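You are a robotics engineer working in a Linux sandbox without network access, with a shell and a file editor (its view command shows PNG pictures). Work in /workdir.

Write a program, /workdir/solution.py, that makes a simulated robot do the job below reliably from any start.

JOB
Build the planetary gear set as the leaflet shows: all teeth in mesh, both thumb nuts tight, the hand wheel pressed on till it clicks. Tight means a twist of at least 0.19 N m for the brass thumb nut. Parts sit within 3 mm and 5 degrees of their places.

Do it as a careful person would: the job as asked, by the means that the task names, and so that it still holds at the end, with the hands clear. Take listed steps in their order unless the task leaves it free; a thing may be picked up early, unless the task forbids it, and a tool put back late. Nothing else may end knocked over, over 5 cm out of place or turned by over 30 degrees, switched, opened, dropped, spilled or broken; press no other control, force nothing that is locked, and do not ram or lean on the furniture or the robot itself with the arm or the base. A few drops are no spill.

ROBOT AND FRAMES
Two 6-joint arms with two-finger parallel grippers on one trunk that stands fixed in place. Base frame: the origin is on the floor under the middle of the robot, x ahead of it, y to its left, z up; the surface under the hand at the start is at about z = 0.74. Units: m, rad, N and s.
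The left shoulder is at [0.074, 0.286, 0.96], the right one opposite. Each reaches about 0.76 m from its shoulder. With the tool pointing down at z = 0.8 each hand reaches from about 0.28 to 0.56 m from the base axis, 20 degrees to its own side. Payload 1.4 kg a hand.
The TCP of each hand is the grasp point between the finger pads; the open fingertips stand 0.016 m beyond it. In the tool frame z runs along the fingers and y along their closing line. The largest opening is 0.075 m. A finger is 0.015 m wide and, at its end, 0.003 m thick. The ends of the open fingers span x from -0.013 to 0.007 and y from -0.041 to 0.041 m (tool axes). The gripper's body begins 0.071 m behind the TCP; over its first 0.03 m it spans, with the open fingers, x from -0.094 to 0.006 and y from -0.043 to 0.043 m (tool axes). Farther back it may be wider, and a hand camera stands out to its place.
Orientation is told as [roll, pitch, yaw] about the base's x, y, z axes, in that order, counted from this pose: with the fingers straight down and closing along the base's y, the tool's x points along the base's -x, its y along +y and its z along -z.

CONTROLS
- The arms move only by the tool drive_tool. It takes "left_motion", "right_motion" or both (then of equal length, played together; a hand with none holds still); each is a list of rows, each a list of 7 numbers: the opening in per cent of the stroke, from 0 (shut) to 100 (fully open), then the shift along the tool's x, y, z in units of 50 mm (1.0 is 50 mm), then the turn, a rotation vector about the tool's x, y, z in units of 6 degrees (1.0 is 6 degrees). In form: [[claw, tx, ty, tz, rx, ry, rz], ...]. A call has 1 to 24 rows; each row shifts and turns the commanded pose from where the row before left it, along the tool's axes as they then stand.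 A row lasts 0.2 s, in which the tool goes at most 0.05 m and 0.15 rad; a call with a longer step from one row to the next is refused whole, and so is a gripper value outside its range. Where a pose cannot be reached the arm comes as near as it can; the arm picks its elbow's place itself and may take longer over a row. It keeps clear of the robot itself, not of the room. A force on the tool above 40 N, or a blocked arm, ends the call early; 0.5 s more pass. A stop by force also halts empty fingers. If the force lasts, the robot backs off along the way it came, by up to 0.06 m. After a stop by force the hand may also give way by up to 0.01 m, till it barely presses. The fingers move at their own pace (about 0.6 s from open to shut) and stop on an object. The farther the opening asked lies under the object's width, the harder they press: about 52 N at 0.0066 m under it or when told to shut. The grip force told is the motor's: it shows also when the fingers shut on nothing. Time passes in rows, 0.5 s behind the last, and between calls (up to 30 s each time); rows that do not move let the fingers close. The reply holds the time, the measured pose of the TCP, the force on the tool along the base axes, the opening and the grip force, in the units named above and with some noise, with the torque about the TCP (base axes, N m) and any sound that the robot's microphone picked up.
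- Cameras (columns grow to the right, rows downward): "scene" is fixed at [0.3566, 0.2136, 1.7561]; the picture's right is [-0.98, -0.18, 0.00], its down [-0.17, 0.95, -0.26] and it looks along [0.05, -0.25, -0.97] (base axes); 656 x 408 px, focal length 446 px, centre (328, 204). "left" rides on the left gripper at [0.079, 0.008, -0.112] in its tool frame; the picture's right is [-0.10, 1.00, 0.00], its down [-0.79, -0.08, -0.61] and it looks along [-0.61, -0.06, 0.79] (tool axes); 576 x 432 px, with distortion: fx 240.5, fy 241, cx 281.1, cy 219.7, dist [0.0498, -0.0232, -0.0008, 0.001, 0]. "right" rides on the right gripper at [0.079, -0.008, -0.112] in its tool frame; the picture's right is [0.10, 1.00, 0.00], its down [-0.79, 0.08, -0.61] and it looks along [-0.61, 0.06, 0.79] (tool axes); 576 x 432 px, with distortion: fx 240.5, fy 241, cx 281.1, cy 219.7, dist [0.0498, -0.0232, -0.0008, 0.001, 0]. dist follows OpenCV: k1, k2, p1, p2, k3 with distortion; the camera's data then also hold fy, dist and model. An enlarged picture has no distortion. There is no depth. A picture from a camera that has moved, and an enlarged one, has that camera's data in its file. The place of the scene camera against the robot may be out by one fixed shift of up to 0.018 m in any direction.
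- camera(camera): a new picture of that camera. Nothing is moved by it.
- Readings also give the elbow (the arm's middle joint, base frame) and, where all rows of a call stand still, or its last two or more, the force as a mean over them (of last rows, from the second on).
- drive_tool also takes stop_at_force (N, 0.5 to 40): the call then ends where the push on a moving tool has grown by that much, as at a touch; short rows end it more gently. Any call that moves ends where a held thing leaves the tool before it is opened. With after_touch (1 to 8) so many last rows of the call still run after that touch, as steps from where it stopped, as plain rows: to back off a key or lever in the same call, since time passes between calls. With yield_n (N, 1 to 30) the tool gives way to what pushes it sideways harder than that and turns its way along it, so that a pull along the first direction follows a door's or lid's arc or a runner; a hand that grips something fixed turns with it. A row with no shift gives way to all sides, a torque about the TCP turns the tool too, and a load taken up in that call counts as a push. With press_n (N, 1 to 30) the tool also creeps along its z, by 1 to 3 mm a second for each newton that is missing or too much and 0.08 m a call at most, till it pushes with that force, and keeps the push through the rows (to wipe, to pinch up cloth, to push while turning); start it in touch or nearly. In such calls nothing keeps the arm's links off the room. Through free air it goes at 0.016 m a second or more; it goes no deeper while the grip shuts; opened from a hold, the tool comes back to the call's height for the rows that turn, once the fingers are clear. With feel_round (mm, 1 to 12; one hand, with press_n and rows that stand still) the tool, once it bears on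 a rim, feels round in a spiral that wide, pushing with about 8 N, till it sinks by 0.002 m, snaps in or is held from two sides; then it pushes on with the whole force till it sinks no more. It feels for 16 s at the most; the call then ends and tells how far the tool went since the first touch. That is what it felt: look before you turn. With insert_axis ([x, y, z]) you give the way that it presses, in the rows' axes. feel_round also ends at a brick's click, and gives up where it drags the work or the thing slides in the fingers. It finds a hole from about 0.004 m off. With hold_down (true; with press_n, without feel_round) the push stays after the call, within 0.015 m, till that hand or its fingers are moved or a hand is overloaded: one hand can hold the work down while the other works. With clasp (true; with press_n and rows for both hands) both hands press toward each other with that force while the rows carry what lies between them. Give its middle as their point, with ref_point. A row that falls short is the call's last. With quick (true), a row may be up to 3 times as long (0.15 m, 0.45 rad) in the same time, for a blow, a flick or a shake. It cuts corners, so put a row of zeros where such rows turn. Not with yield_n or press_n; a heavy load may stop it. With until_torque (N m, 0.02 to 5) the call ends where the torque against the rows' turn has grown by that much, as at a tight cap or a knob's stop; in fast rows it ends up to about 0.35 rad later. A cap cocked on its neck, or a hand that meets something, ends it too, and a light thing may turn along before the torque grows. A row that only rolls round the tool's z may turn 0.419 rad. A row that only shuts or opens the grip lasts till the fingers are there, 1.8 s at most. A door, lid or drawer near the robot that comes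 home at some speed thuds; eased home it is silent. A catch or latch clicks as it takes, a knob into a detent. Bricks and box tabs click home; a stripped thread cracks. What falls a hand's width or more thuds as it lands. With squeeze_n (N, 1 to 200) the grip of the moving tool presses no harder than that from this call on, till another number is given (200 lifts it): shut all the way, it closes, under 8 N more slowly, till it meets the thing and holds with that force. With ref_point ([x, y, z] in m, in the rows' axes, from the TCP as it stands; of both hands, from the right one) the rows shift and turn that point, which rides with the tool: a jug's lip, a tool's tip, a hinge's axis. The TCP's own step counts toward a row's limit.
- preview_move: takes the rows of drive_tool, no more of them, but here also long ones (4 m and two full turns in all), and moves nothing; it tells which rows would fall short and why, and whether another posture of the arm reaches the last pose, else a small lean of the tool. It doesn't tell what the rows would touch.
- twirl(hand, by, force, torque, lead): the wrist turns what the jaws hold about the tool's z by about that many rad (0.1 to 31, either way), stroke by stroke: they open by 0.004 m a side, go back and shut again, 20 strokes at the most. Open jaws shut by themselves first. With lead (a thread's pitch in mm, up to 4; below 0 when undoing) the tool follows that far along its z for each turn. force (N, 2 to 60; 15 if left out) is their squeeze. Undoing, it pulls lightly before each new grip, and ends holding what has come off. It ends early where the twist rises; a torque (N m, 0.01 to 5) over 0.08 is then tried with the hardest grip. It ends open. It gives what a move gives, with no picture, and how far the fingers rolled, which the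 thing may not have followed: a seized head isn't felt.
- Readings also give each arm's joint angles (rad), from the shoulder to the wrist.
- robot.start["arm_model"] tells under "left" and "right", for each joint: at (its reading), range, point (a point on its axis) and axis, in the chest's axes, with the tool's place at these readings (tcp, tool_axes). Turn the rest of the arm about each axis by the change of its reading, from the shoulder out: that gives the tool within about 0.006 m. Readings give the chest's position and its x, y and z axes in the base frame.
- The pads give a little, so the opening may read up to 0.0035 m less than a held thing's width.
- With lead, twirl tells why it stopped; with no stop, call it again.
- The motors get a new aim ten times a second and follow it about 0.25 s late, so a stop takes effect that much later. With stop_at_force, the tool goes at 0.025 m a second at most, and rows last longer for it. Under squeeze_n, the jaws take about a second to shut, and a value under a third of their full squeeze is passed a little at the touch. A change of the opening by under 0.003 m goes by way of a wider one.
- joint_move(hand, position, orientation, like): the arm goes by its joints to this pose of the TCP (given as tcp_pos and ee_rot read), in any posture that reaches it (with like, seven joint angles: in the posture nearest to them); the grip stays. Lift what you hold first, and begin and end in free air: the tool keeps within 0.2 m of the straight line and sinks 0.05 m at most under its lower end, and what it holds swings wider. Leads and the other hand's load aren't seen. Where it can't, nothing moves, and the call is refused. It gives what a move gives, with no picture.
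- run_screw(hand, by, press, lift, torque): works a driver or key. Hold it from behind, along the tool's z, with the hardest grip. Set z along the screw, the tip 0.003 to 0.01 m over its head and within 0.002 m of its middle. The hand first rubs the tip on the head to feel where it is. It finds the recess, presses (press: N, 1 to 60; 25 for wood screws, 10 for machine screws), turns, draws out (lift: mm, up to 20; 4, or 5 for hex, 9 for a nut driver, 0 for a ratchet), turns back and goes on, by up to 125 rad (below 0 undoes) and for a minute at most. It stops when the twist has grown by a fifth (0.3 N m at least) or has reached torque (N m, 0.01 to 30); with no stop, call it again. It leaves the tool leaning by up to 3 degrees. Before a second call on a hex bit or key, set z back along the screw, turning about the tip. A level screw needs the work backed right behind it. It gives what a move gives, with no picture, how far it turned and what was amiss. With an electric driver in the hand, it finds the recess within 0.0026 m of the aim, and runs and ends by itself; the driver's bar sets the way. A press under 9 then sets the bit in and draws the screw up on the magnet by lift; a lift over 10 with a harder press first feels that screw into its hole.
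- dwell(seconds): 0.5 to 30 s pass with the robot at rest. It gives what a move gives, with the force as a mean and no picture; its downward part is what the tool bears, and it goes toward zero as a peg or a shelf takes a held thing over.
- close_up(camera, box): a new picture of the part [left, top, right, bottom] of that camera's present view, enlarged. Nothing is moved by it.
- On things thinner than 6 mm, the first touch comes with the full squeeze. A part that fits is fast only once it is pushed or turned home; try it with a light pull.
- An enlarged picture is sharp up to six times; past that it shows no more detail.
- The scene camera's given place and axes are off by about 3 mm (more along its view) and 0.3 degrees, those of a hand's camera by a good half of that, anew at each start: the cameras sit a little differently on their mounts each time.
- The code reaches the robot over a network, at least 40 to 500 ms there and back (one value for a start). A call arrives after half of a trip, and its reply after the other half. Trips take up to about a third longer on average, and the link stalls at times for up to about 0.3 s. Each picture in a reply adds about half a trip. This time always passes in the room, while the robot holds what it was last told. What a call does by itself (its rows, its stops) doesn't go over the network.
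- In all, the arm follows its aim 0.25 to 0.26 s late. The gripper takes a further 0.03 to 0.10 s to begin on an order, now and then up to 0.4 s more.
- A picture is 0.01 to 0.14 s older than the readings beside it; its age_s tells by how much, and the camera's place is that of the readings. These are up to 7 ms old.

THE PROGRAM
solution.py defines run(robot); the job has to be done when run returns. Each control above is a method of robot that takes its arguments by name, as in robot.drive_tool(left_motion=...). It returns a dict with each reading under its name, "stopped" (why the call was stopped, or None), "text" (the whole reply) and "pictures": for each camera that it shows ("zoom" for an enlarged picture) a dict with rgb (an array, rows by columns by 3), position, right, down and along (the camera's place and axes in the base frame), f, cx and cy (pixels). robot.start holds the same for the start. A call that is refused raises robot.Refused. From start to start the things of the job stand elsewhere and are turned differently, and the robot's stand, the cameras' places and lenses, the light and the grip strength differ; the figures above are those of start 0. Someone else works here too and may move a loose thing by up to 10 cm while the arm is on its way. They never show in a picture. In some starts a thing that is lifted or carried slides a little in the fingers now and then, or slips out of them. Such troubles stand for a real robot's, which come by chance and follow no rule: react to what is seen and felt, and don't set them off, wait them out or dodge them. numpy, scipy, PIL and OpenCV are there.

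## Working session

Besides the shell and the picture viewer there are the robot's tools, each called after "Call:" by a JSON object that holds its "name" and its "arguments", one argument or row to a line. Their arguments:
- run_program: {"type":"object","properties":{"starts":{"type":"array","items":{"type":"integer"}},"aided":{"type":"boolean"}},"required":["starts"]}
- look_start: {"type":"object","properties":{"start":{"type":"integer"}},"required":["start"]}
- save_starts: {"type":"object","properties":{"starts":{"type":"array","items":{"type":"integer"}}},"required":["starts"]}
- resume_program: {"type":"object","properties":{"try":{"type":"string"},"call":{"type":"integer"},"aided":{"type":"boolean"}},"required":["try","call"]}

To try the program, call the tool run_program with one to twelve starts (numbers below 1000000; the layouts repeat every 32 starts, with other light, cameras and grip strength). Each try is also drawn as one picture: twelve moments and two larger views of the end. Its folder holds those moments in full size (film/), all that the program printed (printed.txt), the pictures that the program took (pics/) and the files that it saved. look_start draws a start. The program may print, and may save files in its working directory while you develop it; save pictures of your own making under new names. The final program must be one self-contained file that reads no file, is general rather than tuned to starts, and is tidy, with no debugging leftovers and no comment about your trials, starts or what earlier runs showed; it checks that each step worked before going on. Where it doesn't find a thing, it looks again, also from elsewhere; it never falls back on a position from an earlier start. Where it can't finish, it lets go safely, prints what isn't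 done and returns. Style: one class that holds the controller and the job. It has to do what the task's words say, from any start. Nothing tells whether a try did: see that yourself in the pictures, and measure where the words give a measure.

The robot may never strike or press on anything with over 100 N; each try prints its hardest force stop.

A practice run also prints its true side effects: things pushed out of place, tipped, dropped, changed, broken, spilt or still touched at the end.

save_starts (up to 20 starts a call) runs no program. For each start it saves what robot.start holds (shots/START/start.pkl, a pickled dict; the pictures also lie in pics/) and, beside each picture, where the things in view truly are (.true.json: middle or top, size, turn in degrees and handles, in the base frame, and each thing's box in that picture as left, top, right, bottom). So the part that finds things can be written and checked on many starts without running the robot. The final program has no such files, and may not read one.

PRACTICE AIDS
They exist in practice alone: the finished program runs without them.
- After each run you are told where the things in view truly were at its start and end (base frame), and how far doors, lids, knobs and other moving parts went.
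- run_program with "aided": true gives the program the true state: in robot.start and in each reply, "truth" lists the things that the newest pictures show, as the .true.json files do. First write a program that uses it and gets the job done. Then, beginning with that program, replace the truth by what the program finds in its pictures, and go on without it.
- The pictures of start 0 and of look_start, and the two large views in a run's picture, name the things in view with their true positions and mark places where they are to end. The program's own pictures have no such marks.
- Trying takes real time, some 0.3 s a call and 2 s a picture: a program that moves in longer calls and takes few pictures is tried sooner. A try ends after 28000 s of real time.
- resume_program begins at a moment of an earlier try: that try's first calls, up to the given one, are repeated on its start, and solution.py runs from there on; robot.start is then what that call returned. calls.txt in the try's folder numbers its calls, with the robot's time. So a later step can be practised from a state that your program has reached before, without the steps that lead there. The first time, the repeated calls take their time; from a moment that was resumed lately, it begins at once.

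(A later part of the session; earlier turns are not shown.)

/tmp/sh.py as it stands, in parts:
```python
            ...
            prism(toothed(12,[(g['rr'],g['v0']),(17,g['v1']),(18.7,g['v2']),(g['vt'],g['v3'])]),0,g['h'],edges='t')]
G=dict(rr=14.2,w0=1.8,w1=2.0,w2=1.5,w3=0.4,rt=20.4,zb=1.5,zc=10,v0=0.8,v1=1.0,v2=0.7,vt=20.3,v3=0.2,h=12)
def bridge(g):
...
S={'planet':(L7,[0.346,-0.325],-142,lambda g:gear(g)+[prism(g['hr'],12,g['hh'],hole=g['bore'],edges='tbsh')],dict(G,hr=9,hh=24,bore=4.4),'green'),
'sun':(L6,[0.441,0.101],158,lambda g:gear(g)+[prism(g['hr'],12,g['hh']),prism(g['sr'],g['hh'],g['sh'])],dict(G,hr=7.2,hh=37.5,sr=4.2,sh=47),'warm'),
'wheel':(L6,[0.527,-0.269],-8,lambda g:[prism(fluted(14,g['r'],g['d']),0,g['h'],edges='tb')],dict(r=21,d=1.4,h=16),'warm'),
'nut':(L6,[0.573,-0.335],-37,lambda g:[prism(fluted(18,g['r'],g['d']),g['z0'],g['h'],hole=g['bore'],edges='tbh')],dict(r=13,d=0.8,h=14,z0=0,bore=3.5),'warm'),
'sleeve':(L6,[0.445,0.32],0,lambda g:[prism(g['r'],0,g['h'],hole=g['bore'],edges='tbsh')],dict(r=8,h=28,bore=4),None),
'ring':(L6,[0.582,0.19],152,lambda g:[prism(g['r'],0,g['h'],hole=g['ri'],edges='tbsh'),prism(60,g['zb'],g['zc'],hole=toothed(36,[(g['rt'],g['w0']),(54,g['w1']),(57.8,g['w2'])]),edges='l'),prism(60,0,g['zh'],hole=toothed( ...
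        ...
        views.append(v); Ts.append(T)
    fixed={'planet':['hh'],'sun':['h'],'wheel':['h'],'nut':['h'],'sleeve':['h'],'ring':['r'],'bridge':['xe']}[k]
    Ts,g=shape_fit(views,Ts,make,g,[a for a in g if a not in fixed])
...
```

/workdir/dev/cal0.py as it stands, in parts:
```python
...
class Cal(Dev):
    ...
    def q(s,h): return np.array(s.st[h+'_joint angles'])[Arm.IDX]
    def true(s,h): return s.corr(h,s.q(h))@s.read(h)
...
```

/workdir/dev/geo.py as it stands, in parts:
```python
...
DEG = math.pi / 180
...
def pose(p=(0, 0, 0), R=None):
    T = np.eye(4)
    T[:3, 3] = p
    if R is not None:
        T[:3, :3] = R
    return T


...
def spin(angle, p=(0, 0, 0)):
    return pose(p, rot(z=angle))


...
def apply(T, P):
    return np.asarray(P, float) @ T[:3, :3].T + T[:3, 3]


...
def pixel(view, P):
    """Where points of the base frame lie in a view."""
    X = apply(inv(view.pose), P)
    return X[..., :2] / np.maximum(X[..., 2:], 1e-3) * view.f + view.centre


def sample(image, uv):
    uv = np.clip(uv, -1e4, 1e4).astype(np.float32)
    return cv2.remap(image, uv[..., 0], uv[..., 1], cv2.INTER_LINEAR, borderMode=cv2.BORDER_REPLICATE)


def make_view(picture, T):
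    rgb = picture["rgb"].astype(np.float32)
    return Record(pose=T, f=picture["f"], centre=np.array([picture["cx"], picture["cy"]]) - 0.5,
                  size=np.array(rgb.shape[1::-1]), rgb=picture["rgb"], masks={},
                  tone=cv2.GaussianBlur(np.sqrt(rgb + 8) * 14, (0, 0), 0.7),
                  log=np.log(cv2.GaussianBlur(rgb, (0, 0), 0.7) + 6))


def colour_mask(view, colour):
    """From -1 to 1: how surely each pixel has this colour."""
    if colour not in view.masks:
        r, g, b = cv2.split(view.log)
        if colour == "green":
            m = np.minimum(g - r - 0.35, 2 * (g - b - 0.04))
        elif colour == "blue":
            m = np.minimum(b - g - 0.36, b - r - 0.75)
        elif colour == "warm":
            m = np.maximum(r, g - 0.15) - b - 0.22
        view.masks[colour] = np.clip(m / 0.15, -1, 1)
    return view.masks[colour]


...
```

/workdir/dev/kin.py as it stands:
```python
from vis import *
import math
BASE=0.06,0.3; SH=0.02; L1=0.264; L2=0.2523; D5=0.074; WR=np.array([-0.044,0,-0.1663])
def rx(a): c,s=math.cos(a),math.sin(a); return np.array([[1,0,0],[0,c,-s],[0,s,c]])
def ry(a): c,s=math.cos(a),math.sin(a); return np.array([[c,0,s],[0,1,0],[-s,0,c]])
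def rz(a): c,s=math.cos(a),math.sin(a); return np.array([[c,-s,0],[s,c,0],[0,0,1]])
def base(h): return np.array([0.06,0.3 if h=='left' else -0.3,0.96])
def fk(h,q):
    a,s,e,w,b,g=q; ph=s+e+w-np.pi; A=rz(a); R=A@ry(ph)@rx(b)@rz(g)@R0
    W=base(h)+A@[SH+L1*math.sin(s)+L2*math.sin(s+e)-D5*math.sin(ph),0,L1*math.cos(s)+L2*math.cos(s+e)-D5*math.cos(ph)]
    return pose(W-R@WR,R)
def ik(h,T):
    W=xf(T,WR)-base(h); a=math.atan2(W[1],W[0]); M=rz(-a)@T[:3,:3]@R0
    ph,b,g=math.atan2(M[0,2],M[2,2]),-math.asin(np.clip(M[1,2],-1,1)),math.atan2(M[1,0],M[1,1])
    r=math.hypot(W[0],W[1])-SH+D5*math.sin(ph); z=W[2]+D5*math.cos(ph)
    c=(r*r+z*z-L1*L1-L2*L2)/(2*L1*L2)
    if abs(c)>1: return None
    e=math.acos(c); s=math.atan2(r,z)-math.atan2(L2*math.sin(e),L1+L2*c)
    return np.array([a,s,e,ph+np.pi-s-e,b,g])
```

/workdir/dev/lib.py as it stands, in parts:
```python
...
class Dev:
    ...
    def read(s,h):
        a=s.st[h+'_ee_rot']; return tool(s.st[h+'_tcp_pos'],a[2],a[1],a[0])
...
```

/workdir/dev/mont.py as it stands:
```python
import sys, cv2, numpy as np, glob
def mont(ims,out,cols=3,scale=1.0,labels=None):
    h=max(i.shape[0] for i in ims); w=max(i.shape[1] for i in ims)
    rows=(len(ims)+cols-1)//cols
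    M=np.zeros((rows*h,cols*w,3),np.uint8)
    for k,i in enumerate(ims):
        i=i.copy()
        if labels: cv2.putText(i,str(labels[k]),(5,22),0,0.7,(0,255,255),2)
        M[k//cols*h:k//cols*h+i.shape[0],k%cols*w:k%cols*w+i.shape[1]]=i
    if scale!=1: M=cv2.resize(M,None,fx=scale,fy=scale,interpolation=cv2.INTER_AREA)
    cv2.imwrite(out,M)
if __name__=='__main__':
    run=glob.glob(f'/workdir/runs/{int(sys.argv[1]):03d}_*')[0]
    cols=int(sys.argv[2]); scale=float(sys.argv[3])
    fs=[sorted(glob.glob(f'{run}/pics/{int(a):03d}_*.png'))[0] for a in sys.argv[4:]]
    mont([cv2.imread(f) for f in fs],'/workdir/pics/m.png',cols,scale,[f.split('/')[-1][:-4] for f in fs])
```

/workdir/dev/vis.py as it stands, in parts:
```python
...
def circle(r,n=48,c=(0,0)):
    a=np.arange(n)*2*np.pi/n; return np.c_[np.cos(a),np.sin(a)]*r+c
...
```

```bash
cd /workdir; cat /tmp/kin.py; echo -----; cat /tmp/ba.py; ls runs/*; cat shots/0/pics/000_scene.true.json | head -100
```

```text
import sys; sys.path.insert(0,'/workdir/dev')
from vis import *
from scipy.optimize import least_squares
np.set_printoptions(precision=2,suppress=True,linewidth=200)
L=[e for e in pickle.load(open('runs/005_start0/log.pkl','rb')) if e['tag']=='plate']
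Ts,g=pickle.load(open('/tmp/res3.pkl','rb'))
TP=spin(np.radians(70),[0.478,-0.077,0.74])
for h in('right','left'):
    arm=Arm(L[0]['st']['arm_model'][h]); D=[]; qp=arm.at
    for e,T in zip(L,Ts):
        if e['cam']!=h: continue
        st=e['st']; a=st[h+'_ee_rot']; Tt=tool(st[h+'_tcp_pos'],a[2],a[1],a[0]); Tc=campose(e['pic'])
        q=np.array(st[h+'_joint angles'])[Arm.IDX]; F,ax,pt=arm.fk(q,True)
        com=np.array([(pt[1]+pt[2])/2,(pt[2]+pt[3])/2,(pt[3]+pt[5])/2,xf(F,np.array([-0.04,0,-0.11]))]); mass=np.array([1.5,1.0,0.8,0.7]); first=[0,0,1,2,3,3]
        tau=np.array([sum(m*np.cross(c-pt[j],[0,0,-9.81])@ax[j] for m,c in zip(mass[first[j]:],com[first[j]:])) for j in range(6)])
        D.append(dict(q=q,F=F,Tt=Tt,Tc=Tc,E=TP@inv(T),tau=tau,dq=q-qp)); qp=q
    print(h,'fk err mm',np.abs([d['F'][:3,3]-d['Tt'][:3,3] for d in D]).max(0)*1e3)
    M=inv(D[0]['Tt'])@D[0]['Tc']; print('mount',M[:3,3]*1e3, M[:3,:3].round(4).tolist())
    def res(x,use):
        out=[]
        for d in D:
            dq=x[:6]+use[0]*x[6:12]*d['tau']+use[1]*x[12:18]*np.sign(d['dq'])+use[2]*x[30:36]*np.tanh(d['tau']/0.1)+use[3]*x[36:42]*(d['q']-arm.at)
            Tc=twist(x[24:30]*use[4])@arm.fk(d['q']+dq)@inv(d['F'])@d['Tc']@twist(x[18:24])
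            A=inv(Tc)@d['E']; c=np.array([0,0,0.2])
            out.append(np.r_[(xf(A,c)-c)*1e3,np.degrees(lg(A[:3,:3]))*3])
        return np.array(out)
    for use in([0,0,0,0,0],[0,0,0,0,1],[1,0,0,0,1],[1,1,0,0,1],[1,0,1,0,1],[1,0,0,1,1],[1,1,1,1,1]):
        pr=np.r_[[0.03]*6,[0.02]*6,[0.01]*6,[0.002]*3,[0.004]*3,[0.001]*3,[0.0005,0.0005,0.008],[0.01]*6,[0.01]*6]
        r=least_squares(lambda x:np.r_[res(x,use).ravel(),x/pr*0.5],np.zeros(42),loss='soft_l1',x_scale=pr)
        x=r.x; R=res(x,use); dg=np.degrees
        print(use,'rms mm',np.sqrt((R[:,:3]**2).mean(0)),'deg',np.sqrt((R[:,3:]**2).mean(0))/3,'\n   off',dg(x[:6]),'sag',dg(x[6:12]),'bl',dg(x[12:18]),'play',dg(x[30:36]),'gain',dg(x[36:42]),'\n   cam',x[18:21]*1e3,dg(x[21:24]),'w',x[24:27]*1e3,dg(x[27:30]))
    use=[0,0,0,0,1]
    r=least_squares(lambda x:np.r_[res(x,use).ravel(),x/pr*0.5],np.zeros(42),loss='soft_l1',x_scale=pr)
    pickle.dump(r.x,open(f'/workdir/dev/cal0_{h}.pkl','wb'))
-----
import sys; sys.path.insert(0,'/workdir/dev')
from vis import *; from mont import mont
from scipy.optimize import least_squares
L=[e for e in pickle.load(open('runs/005_start0/log.pkl','rb')) if e['tag']=='plate']
TP=spin(np.radians(70),[0.478,-0.077,0.74])
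def tops(g):
    th,hp,hc,rp,xp,ht=g[:6]
    return np.array([[0,0,th+hc]]+[[rp*np.cos(a),rp*np.sin(a),th+hp] for a in np.radians([45,135,225,315])]+[[xp,0,ht],[-xp,0,ht]])*MM
g0=np.array([6,22,12,36,86,61,104,76,12.])
def outline(g,C):
    P=rrect(g[6],g[7],g[8])*MM; t=np.roll(P,-1,0)-np.roll(P,1,0); t/=np.linalg.norm(t,axis=1)[:,None]
    n=t[:,::-1]*[1,-1]
    return P,t,n
res=[];ims=[]
for e in L:
    p=e['pic']; T=inv(campose(p))@TP
    im=p['rgb'].astype(np.float32); lo=np.log(cv2.GaussianBlur(im,(0,0),0.8)+6)
    blue=lo[...,2]-lo[...,0]; 
    V=im.mean(2)
    mask=((blue<0.17)&(blue>-0.1)&(V>38)).astype(np.float32)-(blue>0.2).astype(np.float32)
    M=np.zeros(mask.shape,np.float32); P=rrect(104,76,12)*MM
    cv2.fillPoly(M,[np.int32(pix(p,xf(T,np.c_[P,np.full(len(P),.006)])))],1)
    pad=70
    sc=cv2.matchTemplate(cv2.copyMakeBorder(mask,pad,pad,pad,pad,0),M,cv2.TM_CCORR)
    j=np.array(cv2.minMaxLoc(sc)[3])-pad
    T=twist([0,0,0,-j[1]/p['f']*0.8,j[0]/p['f']*0.8,0])@T
    for R in (25,14,8,4,3,3):
        P,t,n=outline(g0,None); C=inv(T)[:3,3]
        far=((C[:2]-P)*n).sum(1)<0
        X=np.c_[P,np.where(far,g0[0]*MM,0)]
        uv=pix(p,xf(T,X)); d=pix(p,xf(T,X+1e-4*np.c_[t,0*t[:,0]]))-uv; d/=np.linalg.norm(d,axis=1)[:,None]
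        nr=d[:,::-1]*[-1,1]
        s,pr=profiles(blue,uv,nr,R,0.5); s,pv=profiles(V,uv,nr,R+3,0.5)
        gr=np.gradient(pr,axis=1); k=gr.argmax(1); ok=(gr.max(1)>0.008)&(uv[:,0]>5)&(uv[:,0]<im.shape[1]-5)&(uv[:,1]>5)&(uv[:,1]<im.shape[0]-5)&(pv[:,0]>35)
        off=np.arange(-R,R+1e-6,0.5)[k]
        if R<=3:
            s,pv=profiles(V,uv,nr,R,0.25); gr=np.gradient(pv,axis=1); k=gr.argmax(1); off=s[k]
        tg=uv+nr*off[:,None]
        f=lambda x:((pix(p,xf(T@twist(x),X[ok]))-tg[ok])*nr[ok]).sum(1)
        r=least_squares(lambda x:np.r_[f(x),x*10],np.zeros(6),loss='cauchy',f_scale=max(R/6,0.5),x_scale=0.01)
        T=T@twist(r.x)
    res.append(dict(T=T,ok=ok,far=far,tg=tg,nr=nr))
    o=cv2.cvtColor(p['rgb'],cv2.COLOR_RGB2BGR).copy()
    for q in np.r_[uv[ok],pix(p,xf(T,tops(g0)))]: cv2.circle(o,tuple(np.int32(q*16)),16,(0,0,255),-1,8,4)
    ims.append(o)
    E=TP@inv(T); A=campose(p)
    print(e['cam'],ok.sum(),np.round(np.median(np.abs(r.fun)),2),np.round((E[:3,3]-A[:3,3])*1e3,1),np.round(np.degrees(lg(E[:3,:3]@A[:3,:3].T)),2))
pickle.dump(res,open('/tmp/res.pkl','wb'))
mont(ims[::9],'pics/m.png',3,0.9)
runs/002_start0:
calls.txt
film.png
pics
printed.txt
solution.py

runs/003_start0:
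calls.txt
film.png
pics
printed.txt
solution.py

runs/004_start0:
calls.txt
film.png
log.pkl
printed.txt
solution.py

runs/005_start0:
calls.txt
film.png
printed.txt
solution.py

runs/006_start0:
calls.txt
film.png
log.pkl
printed.txt
solution.py

runs/007_start0:
calls.txt
film
film.png
log.pkl
pics
printed.txt
solution.py
{"time_s": 0.0, "things": [{"name": "gear plate", "centre": [0.478, -0.077, 0.77], "size": [0.208, 0.152, 0.061], "yaw": 70.0, "tilt": 0, "foot_top_z": [0.74, 0.801], "box": [249, 137, 337, 238]}, {"name": "sun gear", "centre": [0.441, 0.101, 0.764], "size": [0.041, 0.041, 0.048], "yaw": 158.0, "tilt": 0, "foot_top_z": [0.74, 0.788], "box": [290, 255, 308, 274]}, {"name": "planet gear", "centre": [0.426, -0.295, 0.752], "size": [0.041, 0.041, 0.024], "yaw": -76.0, "tilt": 0, "foot_top_z": [0.74, 0.764]}, {"name": "planet gear", "centre": [0.641, -0.191, 0.752], "size": [0.041, 0.041, 0.024], "yaw": -30.0, "tilt": 0, "foot_top_z": [0.74, 0.764], "box": [233, 123, 250, 140]}, {"name": "planet gear", "centre": [0.346, -0.325, 0.752], "size": [0.041, 0.041, 0.024], "yaw": -142.0, "tilt": 0, "foot_top_z": [0.74, 0.764]}, {"name": "planet gear", "centre": [0.668, -0.292, 0.752], "size": [0.041, 0.041, 0.024], "yaw": -38.0, "tilt": 0, "foot_top_z": [0.74, 0.764], "box": [231, 85, 248, 101]}, {"name": "ring gear", "centre": [0.582, 0.19, 0.751], "size": [0.13, 0.13, 0.022], "yaw": 152.0, "tilt": 0, "foot_top_z": [0.74, 0.762], "box": [197, 262, 259, 323]}, {"name": "spacer sleeve", "centre": [0.445, 0.32, 0.754], "size": [0.016, 0.016, 0.028], "yaw": 40.0, "tilt": 0, "foot_top_z": [0.74, 0.768], "box": [273, 362, 282, 371]}, {"name": "spacer sleeve", "centre": [0.382, 0.163, 0.754], "size": [0.016, 0.016, 0.028], "yaw": 104.0, "tilt": 0, "foot_top_z": [0.74,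 0.768], "box": [316, 292, 324, 300]}, {"name": "gear bridge", "centre": [0.32, -0.161, 0.744], "size": [0.194, 0.034, 0.008], "yaw": -83.0, "tilt": 0, "foot_top_z": [0.74, 0.748], "box": [364, 127, 377, 166]}, {"name": "brass thumb nut", "centre": [0.573, -0.335, 0.747], "size": [0.026, 0.026, 0.014], "yaw": -37.0, "tilt": 0, "foot_top_z": [0.74, 0.754], "box": [275, 77, 286, 88]}, {"name": "brass thumb nut", "centre": [0.627, -0.117, 0.747], "size": [0.026, 0.026, 0.014], "yaw": -166.0, "tilt": 0, "foot_top_z": [0.74, 0.754], "box": [234, 154, 245, 166]}, {"name": "hand wheel", "centre": [0.527, -0.269, 0.748], "size": [0.042, 0.042, 0.016], "yaw": -8.0, "tilt": 0, "foot_top_z": [0.74, 0.756], "box": [285, 100, 302, 119]}]}
```

View /workdir/start0/pics/000_scene.png

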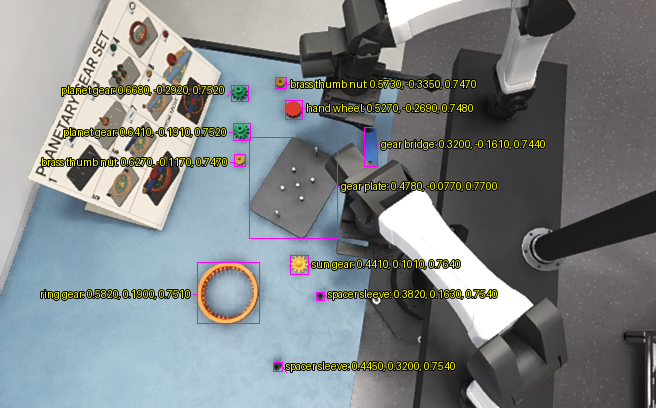

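```bash
cd /workdir; time python3 /tmp/sh.py wheel nut sleeve
```

```text
wheel 21 0.85 135 [ 526.72 -271.46  740.26] [-0.07  0.04  2.35]
wheel 25 0.82 130 [ 529.13 -269.28  741.29] [-0.01  0.1   2.6 ]
wheel 29 0.91 147 [ 527.5  -270.32  740.12] [-0.05 -0.01  2.55]
median res mm 0.065 r=21.28(0.08) d=1.91(0.05)
    [ 526.76 -271.5   740.19] -5.6 free: [-0.02 -0.02  0.01] [0.1  0.25] 0.99
    [ 529.15 -269.24  741.23] -5.4 free: [-0.03 -0.02  0.03] [0.26 0.08] 0.99
    [ 527.66 -270.62  739.84] -5.5 free: [ 0.06 -0.09 -0.08] [-0.05  0.28] 0.99
nut 33 0.4 94 [ 577.8  -340.08  735.72] [-0.05  0.07  2.81]
nut 37 0.37 86 [ 578.44 -334.85  731.41] [-0.02  0.01  3.34]
nut 41 0.13 31 [ 578.71 -339.66  740.12] [ 0.03 -0.01 10.39]
median res mm 0.039 r=13.44(0.06) d=0.78(0.05) z0=1.07(0.11) bore=3.91(0.05)
    [ 578.73 -340.4   734.31] -34.8 free: [ 7.02 -1.76 -6.27] [ 5.02 -5.93] 0.45
    [ 577.09 -335.93  732.73] -34.8 free: [ 4.19  3.24 -6.97] [5.31 2.54] 0.5
    [ 578.43 -339.41  740.09] -27.6 free: [ 8.39 -4.09 -8.56] [ 8.18 -0.35] 0.46
sleeve 78 0.76 116 [445.67 321.46 736.49] [ 0.21  0.12 -0.  ]
sleeve 82 0.73 110 [444.09 321.27 735.76] [-0.    0.34 -0.  ]
sleeve 86 0.48 74 [447.82 319.56 738.69] [ 0.02  0.02 -0.  ]
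median res mm 0.084 r=7.96(0.04) bore=4.18(0.05)
    [445.69 321.44 736.35] -0.0 free: [ 0.54 -0.05 -1.55] [ 1.54 -0.3 ] 0.9
    [444.03 321.27 735.74] -0.0 free: [-0.04  0.11 -1.47] [1.45 0.32] 0.97
    [447.4  319.83 739.05] -0.0 free: [-0.36  0.28 -0.47] [ 1.32 -1.12] 0.45
real	0m1.457s
user	0m1.484s
sys	0m0.145s
```

View /workdir/pics/m.png

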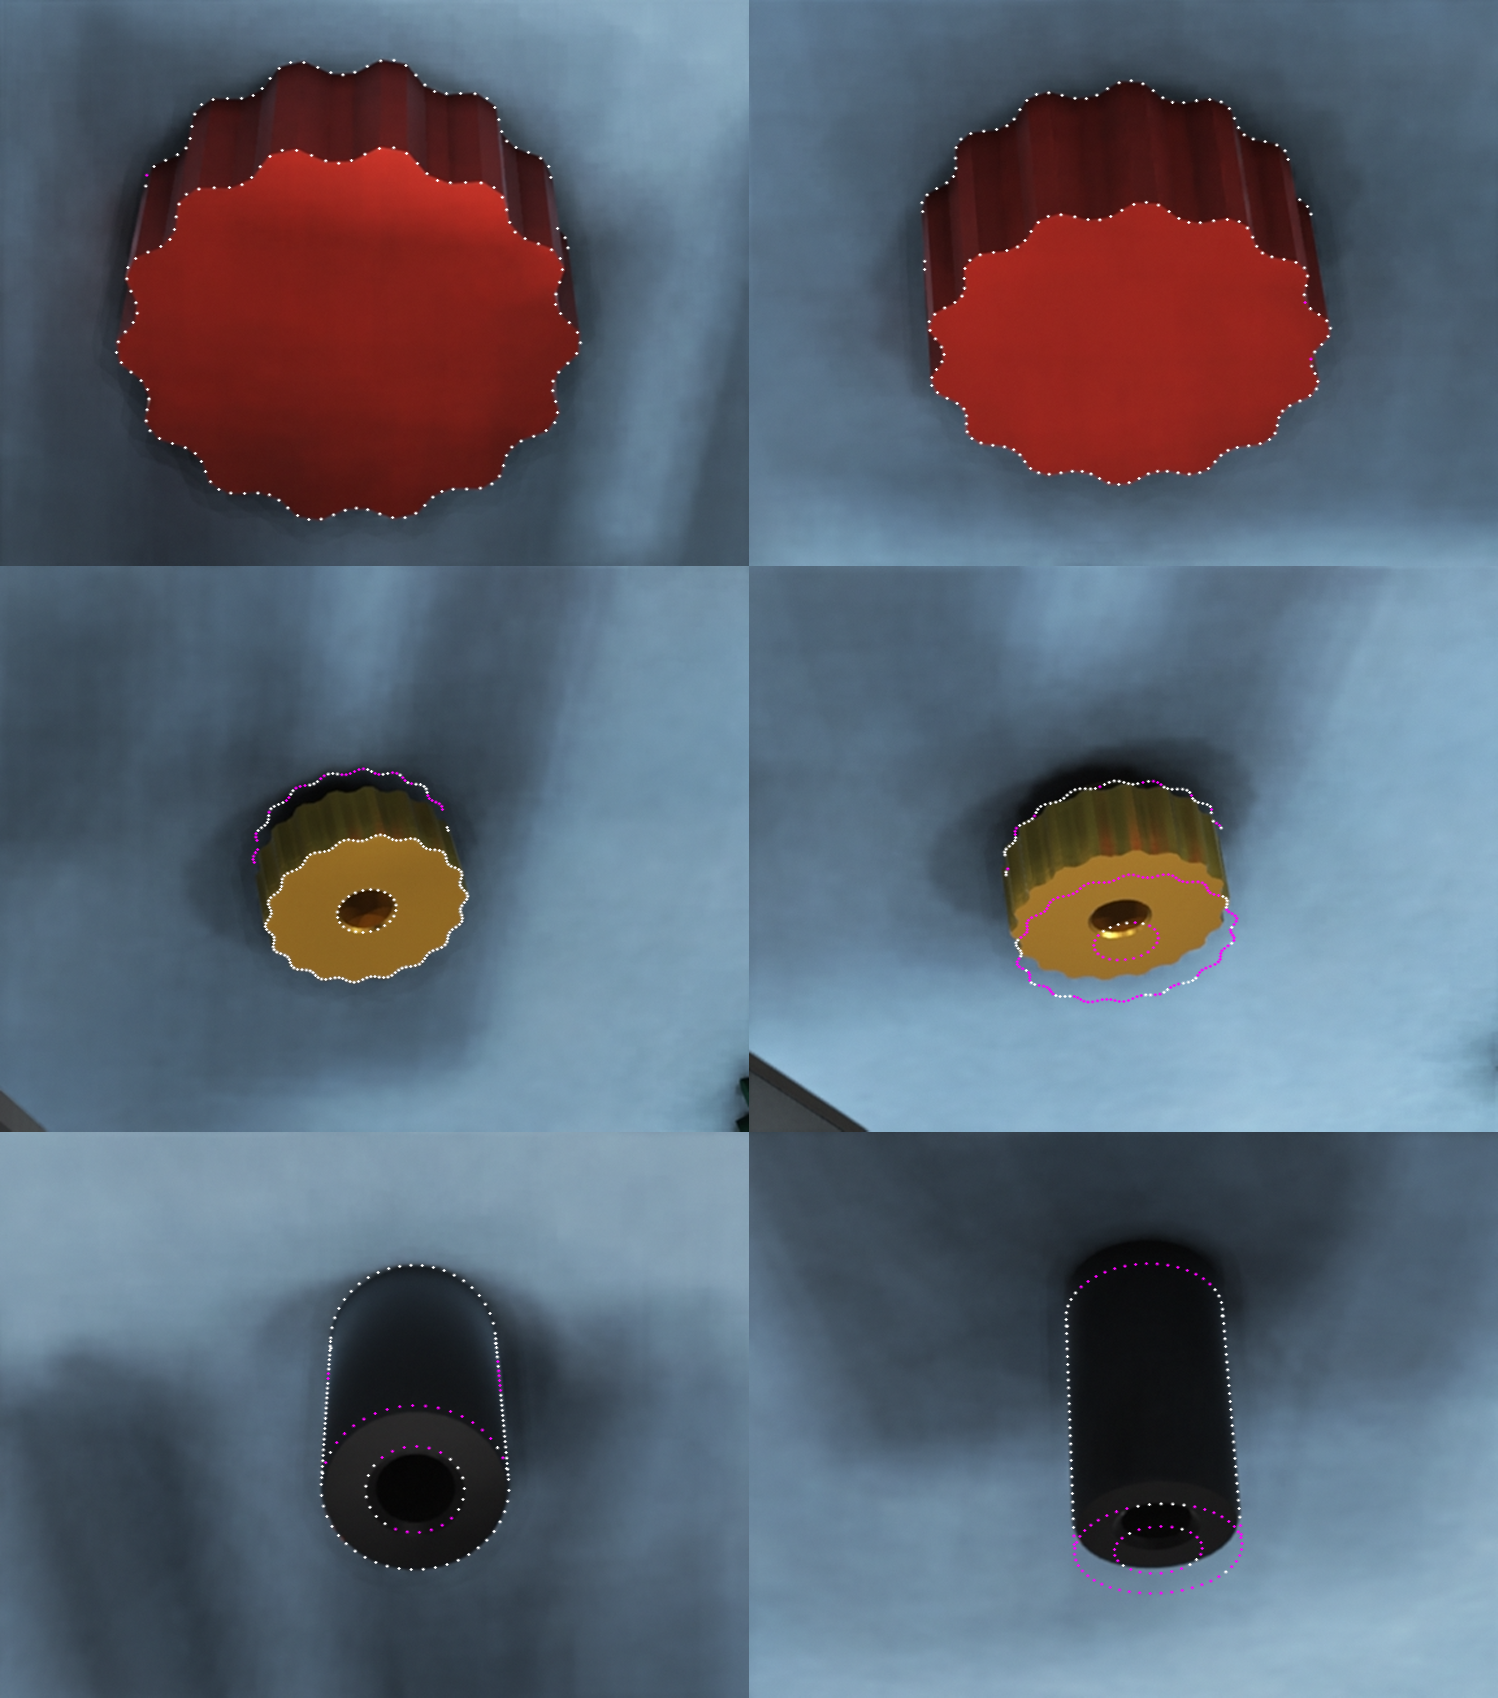

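```bash
cd /workdir; python3 - <<'E'
import re
s=open('dev/geo.py').read()
s=s.replace('''            m = np.maximum(r, g - 0.15) - b - 0.22
''','''            m = np.maximum(r, g - 0.15) - b - 0.22
        elif colour == "dark":
            m = np.minimum(0.17 - (b - r), 4.5 - g) * 2
''')
open('dev/geo.py','w').write(s)
s=open('/tmp/sh.py').read()
s=s.replace("dict(r=13,d=0.8,h=14,z0=0,bore=3.5)","dict(r=13,d=0.8,h=14,z0=4,bore=3.8)").replace("dict(r=8,h=28,bore=4),None","dict(r=8,h=28,bore=3.3),'dark'")
s=s.replace("'wheel':['h'],'nut':['h'],'sleeve':['h']","'wheel':['r'],'nut':['r','h'],'sleeve':['r']").replace("'sun':['h']","'sun':['rt']").replace("'planet':['hh']","'planet':['rt']")
s=s.replace("G=dict(rr=14.2,w0=1.8,w1=2.0,w2=1.5,w3=0.4,rt=20.4,zb=1.5,zc=10,v0=0.8,v1=1.0,v2=0.7,vt=20.3,v3=0.2,h=12)","G=dict(rr=14.37,w0=2.4,w1=2.25,w2=1.64,w3=0.67,rt=20.4,zb=1.6,zc=10,v0=1.18,v1=1.05,v2=0.82,vt=20.24,v3=0.38,h=12.4)").replace("dict(G,hr=7.2,hh=37.5,sr=4.2,sh=47)","dict(G,hr=7.45,hh=38.8,sr=4.4,sh=48)")
open('/tmp/sh.py','w').write(s)
E
python3 /tmp/sh.py wheel planet; python3 /tmp/sh.py nut sleeve sun ring bridge; python3 -c "
import cv2; m=cv2.imread('pics/m.png'); cv2.imwrite('pics/m.png',cv2.resize(m,None,fx=0.7,fy=0.7,interpolation=cv2.INTER_AREA))"
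```

```text
wheel 21 0.85 135 [ 526.72 -271.46  740.26] [-0.07  0.04  2.35]
wheel 25 0.82 130 [ 529.13 -269.28  741.29] [-0.01  0.1   2.6 ]
wheel 29 0.91 147 [ 527.5  -270.32  740.12] [-0.05 -0.01  2.55]
median res mm 0.073 d=1.76(0.05) h=15.93(0.10)
    [ 525.96 -271.55  741.4 ] -5.6 free: [-0.11 -0.03  0.16] [0.03 0.24] 0.98
    [ 528.47 -269.42  742.48] -5.4 free: [-0.14 -0.06  0.23] [0.19 0.11] 0.99
    [ 526.87 -269.72  740.97] -5.5 free: [-0.03  0.01  0.05] [-0.08  0.35] 0.97
planet 5 0.94 316 [ 342.4  -326.66  740.42] [-0.   -0.25 -0.09]
planet 9 0.96 344 [ 341.22 -326.69  741.3 ] [-0.04 -0.08  0.08]
planet 13 0.92 276 [ 343.4  -326.06  739.43] [ 0.06 -0.21  0.13]
planet 17 0.99 323 [ 343.13 -325.76  740.67] [-0.08 -0.07  0.1 ]
median res mm 0.033 rr=14.43(0.06) w0=2.39(0.11) w1=2.27(0.07) w2=1.70(0.08) w3=0.74(0.16) zb=1.40(0.31) zc=10.00(0.50) v0=1.18(0.07) v1=1.06(0.03) v2=0.84(0.04) vt=20.34(0.12) v3=0.39(0.10) h=12.59(0.28) hr=8.94(0.03) hh=24.14(0.27) bore=4.17(0.03)
    [ 342.24 -326.68  740.49] -142.1 free: [ 0.   -0.   -0.05] [0.38 0.23] 0.96
    [ 341.17 -326.73  741.35] -141.9 free: [-0.01  0.01 -0.09] [0.34 0.14] 0.97
    [ 343.19 -326.01  739.4 ] -142.0 free: [-0.05  0.    0.02] [0.29 0.33] 0.93
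    [ 343.11 -325.76  740.65] -141.9 free: [ 0.03 -0.03 -0.06] [0.05 0.14] 0.95
nut 33 0.83 196 [ 573.78 -338.79  739.47] [-0.02 -0.12  2.24]
nut 37 0.89 207 [ 573.65 -338.52  738.74] [ 0.16 -0.14  2.17]
nut 41 0.83 195 [ 574.86 -338.37  739.2 ] [-0.13 -0.05  2.39]
median res mm 0.027 d=0.75(0.04) z0=4.83(0.06) bore=3.78(0.04)
    [ 573.79 -338.82  739.42] -34.8 free: [-0.04 -0.01  0.03] [0.01 0.23] 1.0
    [ 573.32 -338.8   739.21] -34.9 free: [-0.16 -0.19  0.25] [-0.01  0.51] 1.0
    [ 575.29 -338.58  738.89] -34.7 free: [ 0.07 -0.06 -0.05] [0.06 0.34] 0.98
sleeve 78 0.9 137 [445.62 321.45 736.5 ] [ 0.15 -0.13 -0.  ]
sleeve 82 0.82 125 [444.03 321.21 736.34] [-0.01  0.08  0.  ]
sleeve 86 0.83 128 [447.77 319.59 735.73] [-0.09 -0.16 -0.  ]
median res mm 0.049 h=27.95(0.17) bore=3.34(0.04)
    [445.74 321.46 736.33] -0.0 free: [ 7.06 -1.28 -4.83] [-8.82  1.6 ] 0.6
    [444.01 321.24 736.1 ] -0.0 free: [ 1.77  0.72 -3.85] [-1.56 -0.56] 0.85
    [447.7  319.64 735.85] 0.0 free: [-0.15  0.12  0.31] [-1.12  0.59] 0.84
sun 62 0.93 345 [440.41 101.63 740.63] [-0.31  0.43 -0.33]
sun 66 0.97 359 [438.8  101.85 741.15] [ 0.19  0.16 -0.57]
sun 70 0.88 300 [442.69 101.72 738.06] [-0.51  0.15 -0.31]
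sun 74 0.97 376 [439.63 103.44 741.26] [ 0.05 -0.03 -0.3 ]
median res mm 0.047 rr=14.40(0.06) w0=2.40(0.11) w1=2.29(0.06) w2=1.82(0.07) w3=0.71(0.15) zb=1.78(0.30) zc=10.00(0.50) v0=1.20(0.07) v1=1.07(0.03) v2=0.88(0.04) vt=20.26(0.10) v3=0.45(0.10) h=12.58(0.26) hr=7.43(0.03) hh=38.64(0.24) sr=4.41(0.03) sh=47.61(0.24)
    [440.39 101.64 740.56] 157.7 free: [-0.    0.   -0.02] [-0.4  -0.16] 0.93
    [438.83 101.8  740.86] 157.4 free: [ 0.   -0.   -0.03] [0.01 0.2 ] 0.97
    [441.96 101.43 738.65] 157.8 free: [-0.04 -0.    0.02] [-0.06 -0.41] 0.95
    [439.64 103.44 740.99] 157.7 free: [ 0.01 -0.02 -0.11] [ 0.24 -0.04] 0.96
ring 90 0.69 625 [582.75 189.7  738.49] [-0.18 -0.48  4.24]
ring 94 0.62 515 [582.82 190.66 738.01] [-0.26 -0.33  4.53]
median res mm 0.065 h=21.27(0.08) ri=57.31(0.03) zb=0.17(0.14) zc=10.00(0.50) zh=11.81(0.08) rt=51.79(0.45) w0=3.99(0.28) w1=2.99(0.13) w2=1.18(0.23) vt=51.55(0.06) v0=4.06(0.05) v1=3.48(0.05) v2=3.02(0.13)
    [582.59 189.71 739.1 ] 156.3 free: [ 0.02 -0.   -0.02] [-0.03 -0.37] 0.89
    [582.4  190.68 738.63] 156.5 free: [0.01 0.   0.  ] [ 0.03 -0.36] 0.93
bridge 21 0.78 296 [ 319.37 -160.24  735.82] [-0.52 -0.02 -0.49]
bridge 25 0.65 230 [ 318.4  -161.11  739.5 ] [-0.01  0.01 -0.66]
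bridge 29 0.74 289 [ 321.89 -160.57  735.31] [-0.45 -0.05 -0.51]
bridge 33 0.86 191 [ 317.43 -160.37  737.76] [ 0.01  0.29 -0.4 ]
median res mm 0.077 R=16.76(0.03) r=10.76(0.03) h=8.20(0.08) hc=7.71(0.04) he=3.90(0.05)
    [ 318.48 -160.38  737.52] -83.5 free: [-0.57 -0.05  1.12] [1.7  0.23] 0.87
    [ 318.63 -161.32  739.47] -83.6 free: [-0.48 -0.14  0.53] [ 3.1  -0.09] 0.85
    [ 321.03 -160.74  736.31] -83.5 free: [-1.56 -0.05  1.93] [1.27 0.26] 0.88
    [ 317.49 -160.74  739.55] -83.4 free: [-0.29 -0.23  0.86] [2.85 0.44] 0.9
```

View /workdir/pics/m.png

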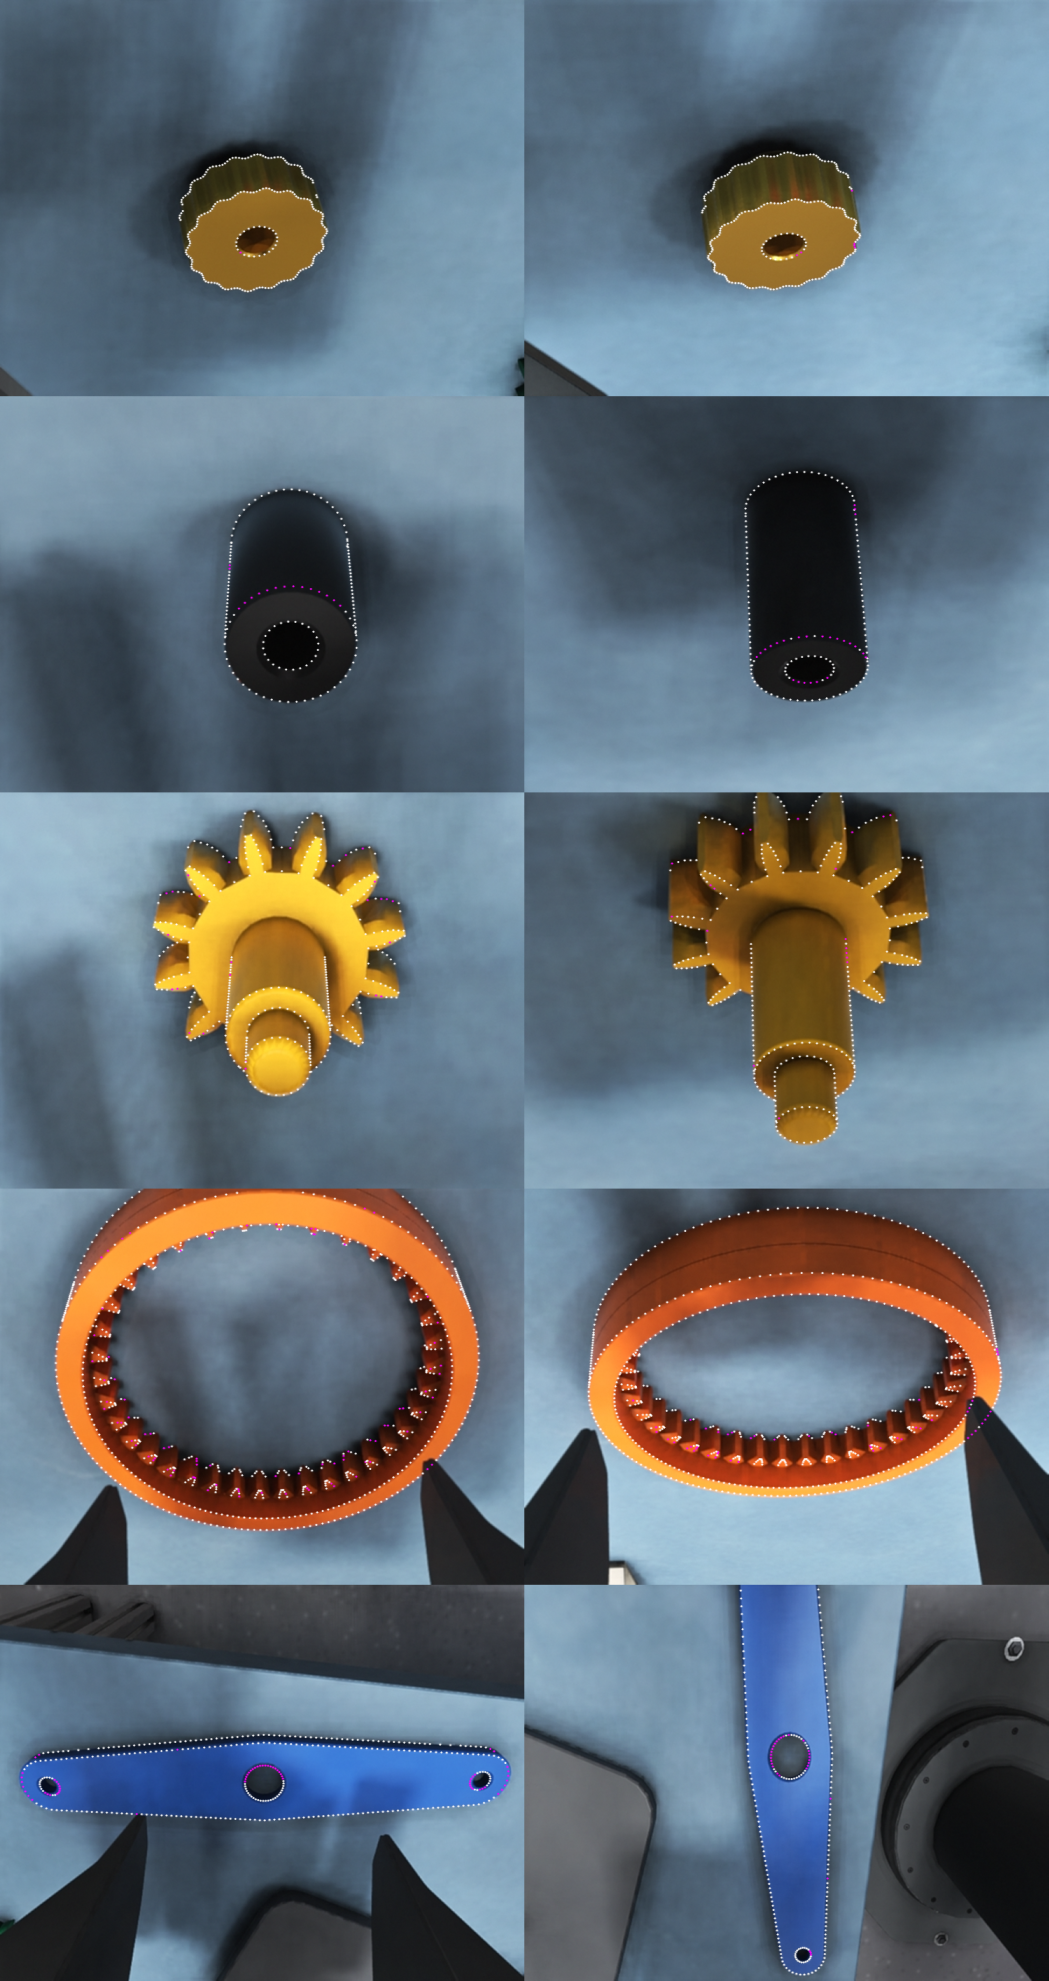

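```bash
cd /workdir; cat > /tmp/lay.py <<'E'
import sys,pickle,json; sys.path.insert(0,'/workdir/dev')
from dbg import *
ims=[]
for s in range(16):
    st=pickle.load(open(f'shots/{s}/start.pkl','rb')); p=st['pictures']['scene']
    T=pose(p['position'],np.array([p['right'],p['down'],p['along']]).T); v=make_view(p,T)
    ys,xs=np.meshgrid(np.arange(0.55,-0.55,-0.0028),np.arange(0.9,0.1,-0.0028))
    im=sample(p['rgb'],pixel(v,np.dstack([xs,ys,0*xs+0.74])))[...,::-1].copy()
    px=lambda x,y:(int((0.55-y)/0.0028),int((0.9-x)/0.0028))
    tr=json.load(open(f'shots/{s}/pics/000_scene.true.json'))['things']
    for t in tr:
        c=t['centre']; col={'planet gear':(0,200,0),'sun gear':(0,255,255),'ring gear':(0,128,255),'spacer sleeve':(255,0,255),'gear bridge':(255,0,0),'brass thumb nut':(255,255,255),'hand wheel':(0,0,255)}.get(t['name'],(0,0,0))
        if t['name'] in('gear plate','gear bridge'):
            P=apply(spin(t['yaw']*DEG,c),np.array([[1,1,0],[1,-1,0],[-1,-1,0],[-1,1,0]])*t['size']/2)
            cv2.polylines(im,[np.int32([px(*q[:2]) for q in P])],True,col,2)
        else: cv2.circle(im,px(*c[:2]),int(t['size'][0]/2/0.0028)+1,col,2)
    for y in(0.3,-0.3): cv2.circle(im,px(0.06,y),int(0.47/0.0028),(0,255,255),1)
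    ims.append(im)
mont(ims,'pics/m.png',4,1,list(range(16)))
E
python3 /tmp/lay.py; grep -n "tool(" runs/004_start0/solution.py runs/003_start0/solution.py | head
```

```text
runs/004_start0/solution.py:5:    d.go('left',tool([0.3,0.3,0.95]))
runs/004_start0/solution.py:9:            d.go(h,tool([*d.cmd[h][:2,3],0.88],yaw))
runs/004_start0/solution.py:11:            d.go(h,tool(X+off+[0,0,0.05],yaw,pitch))
runs/004_start0/solution.py:12:            d.go(h,tool(X+off,yaw,pitch),rest=3); d.show(h,kind)
runs/004_start0/solution.py:20:    d.go('right',tool([0.3,-0.3,0.95]))
runs/004_start0/solution.py:25:    d.go('left',tool([0.3,0.3,0.95]))
runs/003_start0/solution.py:8:    t0=time.time(); r=robot.drive_tool(left_motion=[[100,0,1,0,0,0,0]]*6); show('left away',r,t0); print(r['text']); print([k for k in r])
runs/003_start0/solution.py:9:    t0=time.time(); r=robot.drive_tool(right_motion=[[100,-0.9,0.78,0,0,0,0]]*0+[[100,-0.6,0.5,0.4,0,0,0]]*4); show('move',r,t0); print(r['text'])
runs/003_start0/solution.py:15:        t0=time.time(); r=robot.drive_tool(right_motion=[[100,0,0,0,0,0,0]]); show('zero',r,t0)
runs/003_start0/solution.py:17:        t0=time.time(); r=robot.drive_tool(right_motion=[[100,0.02,0,0,0,0,0]]); show('x+1mm',r,t0)
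```

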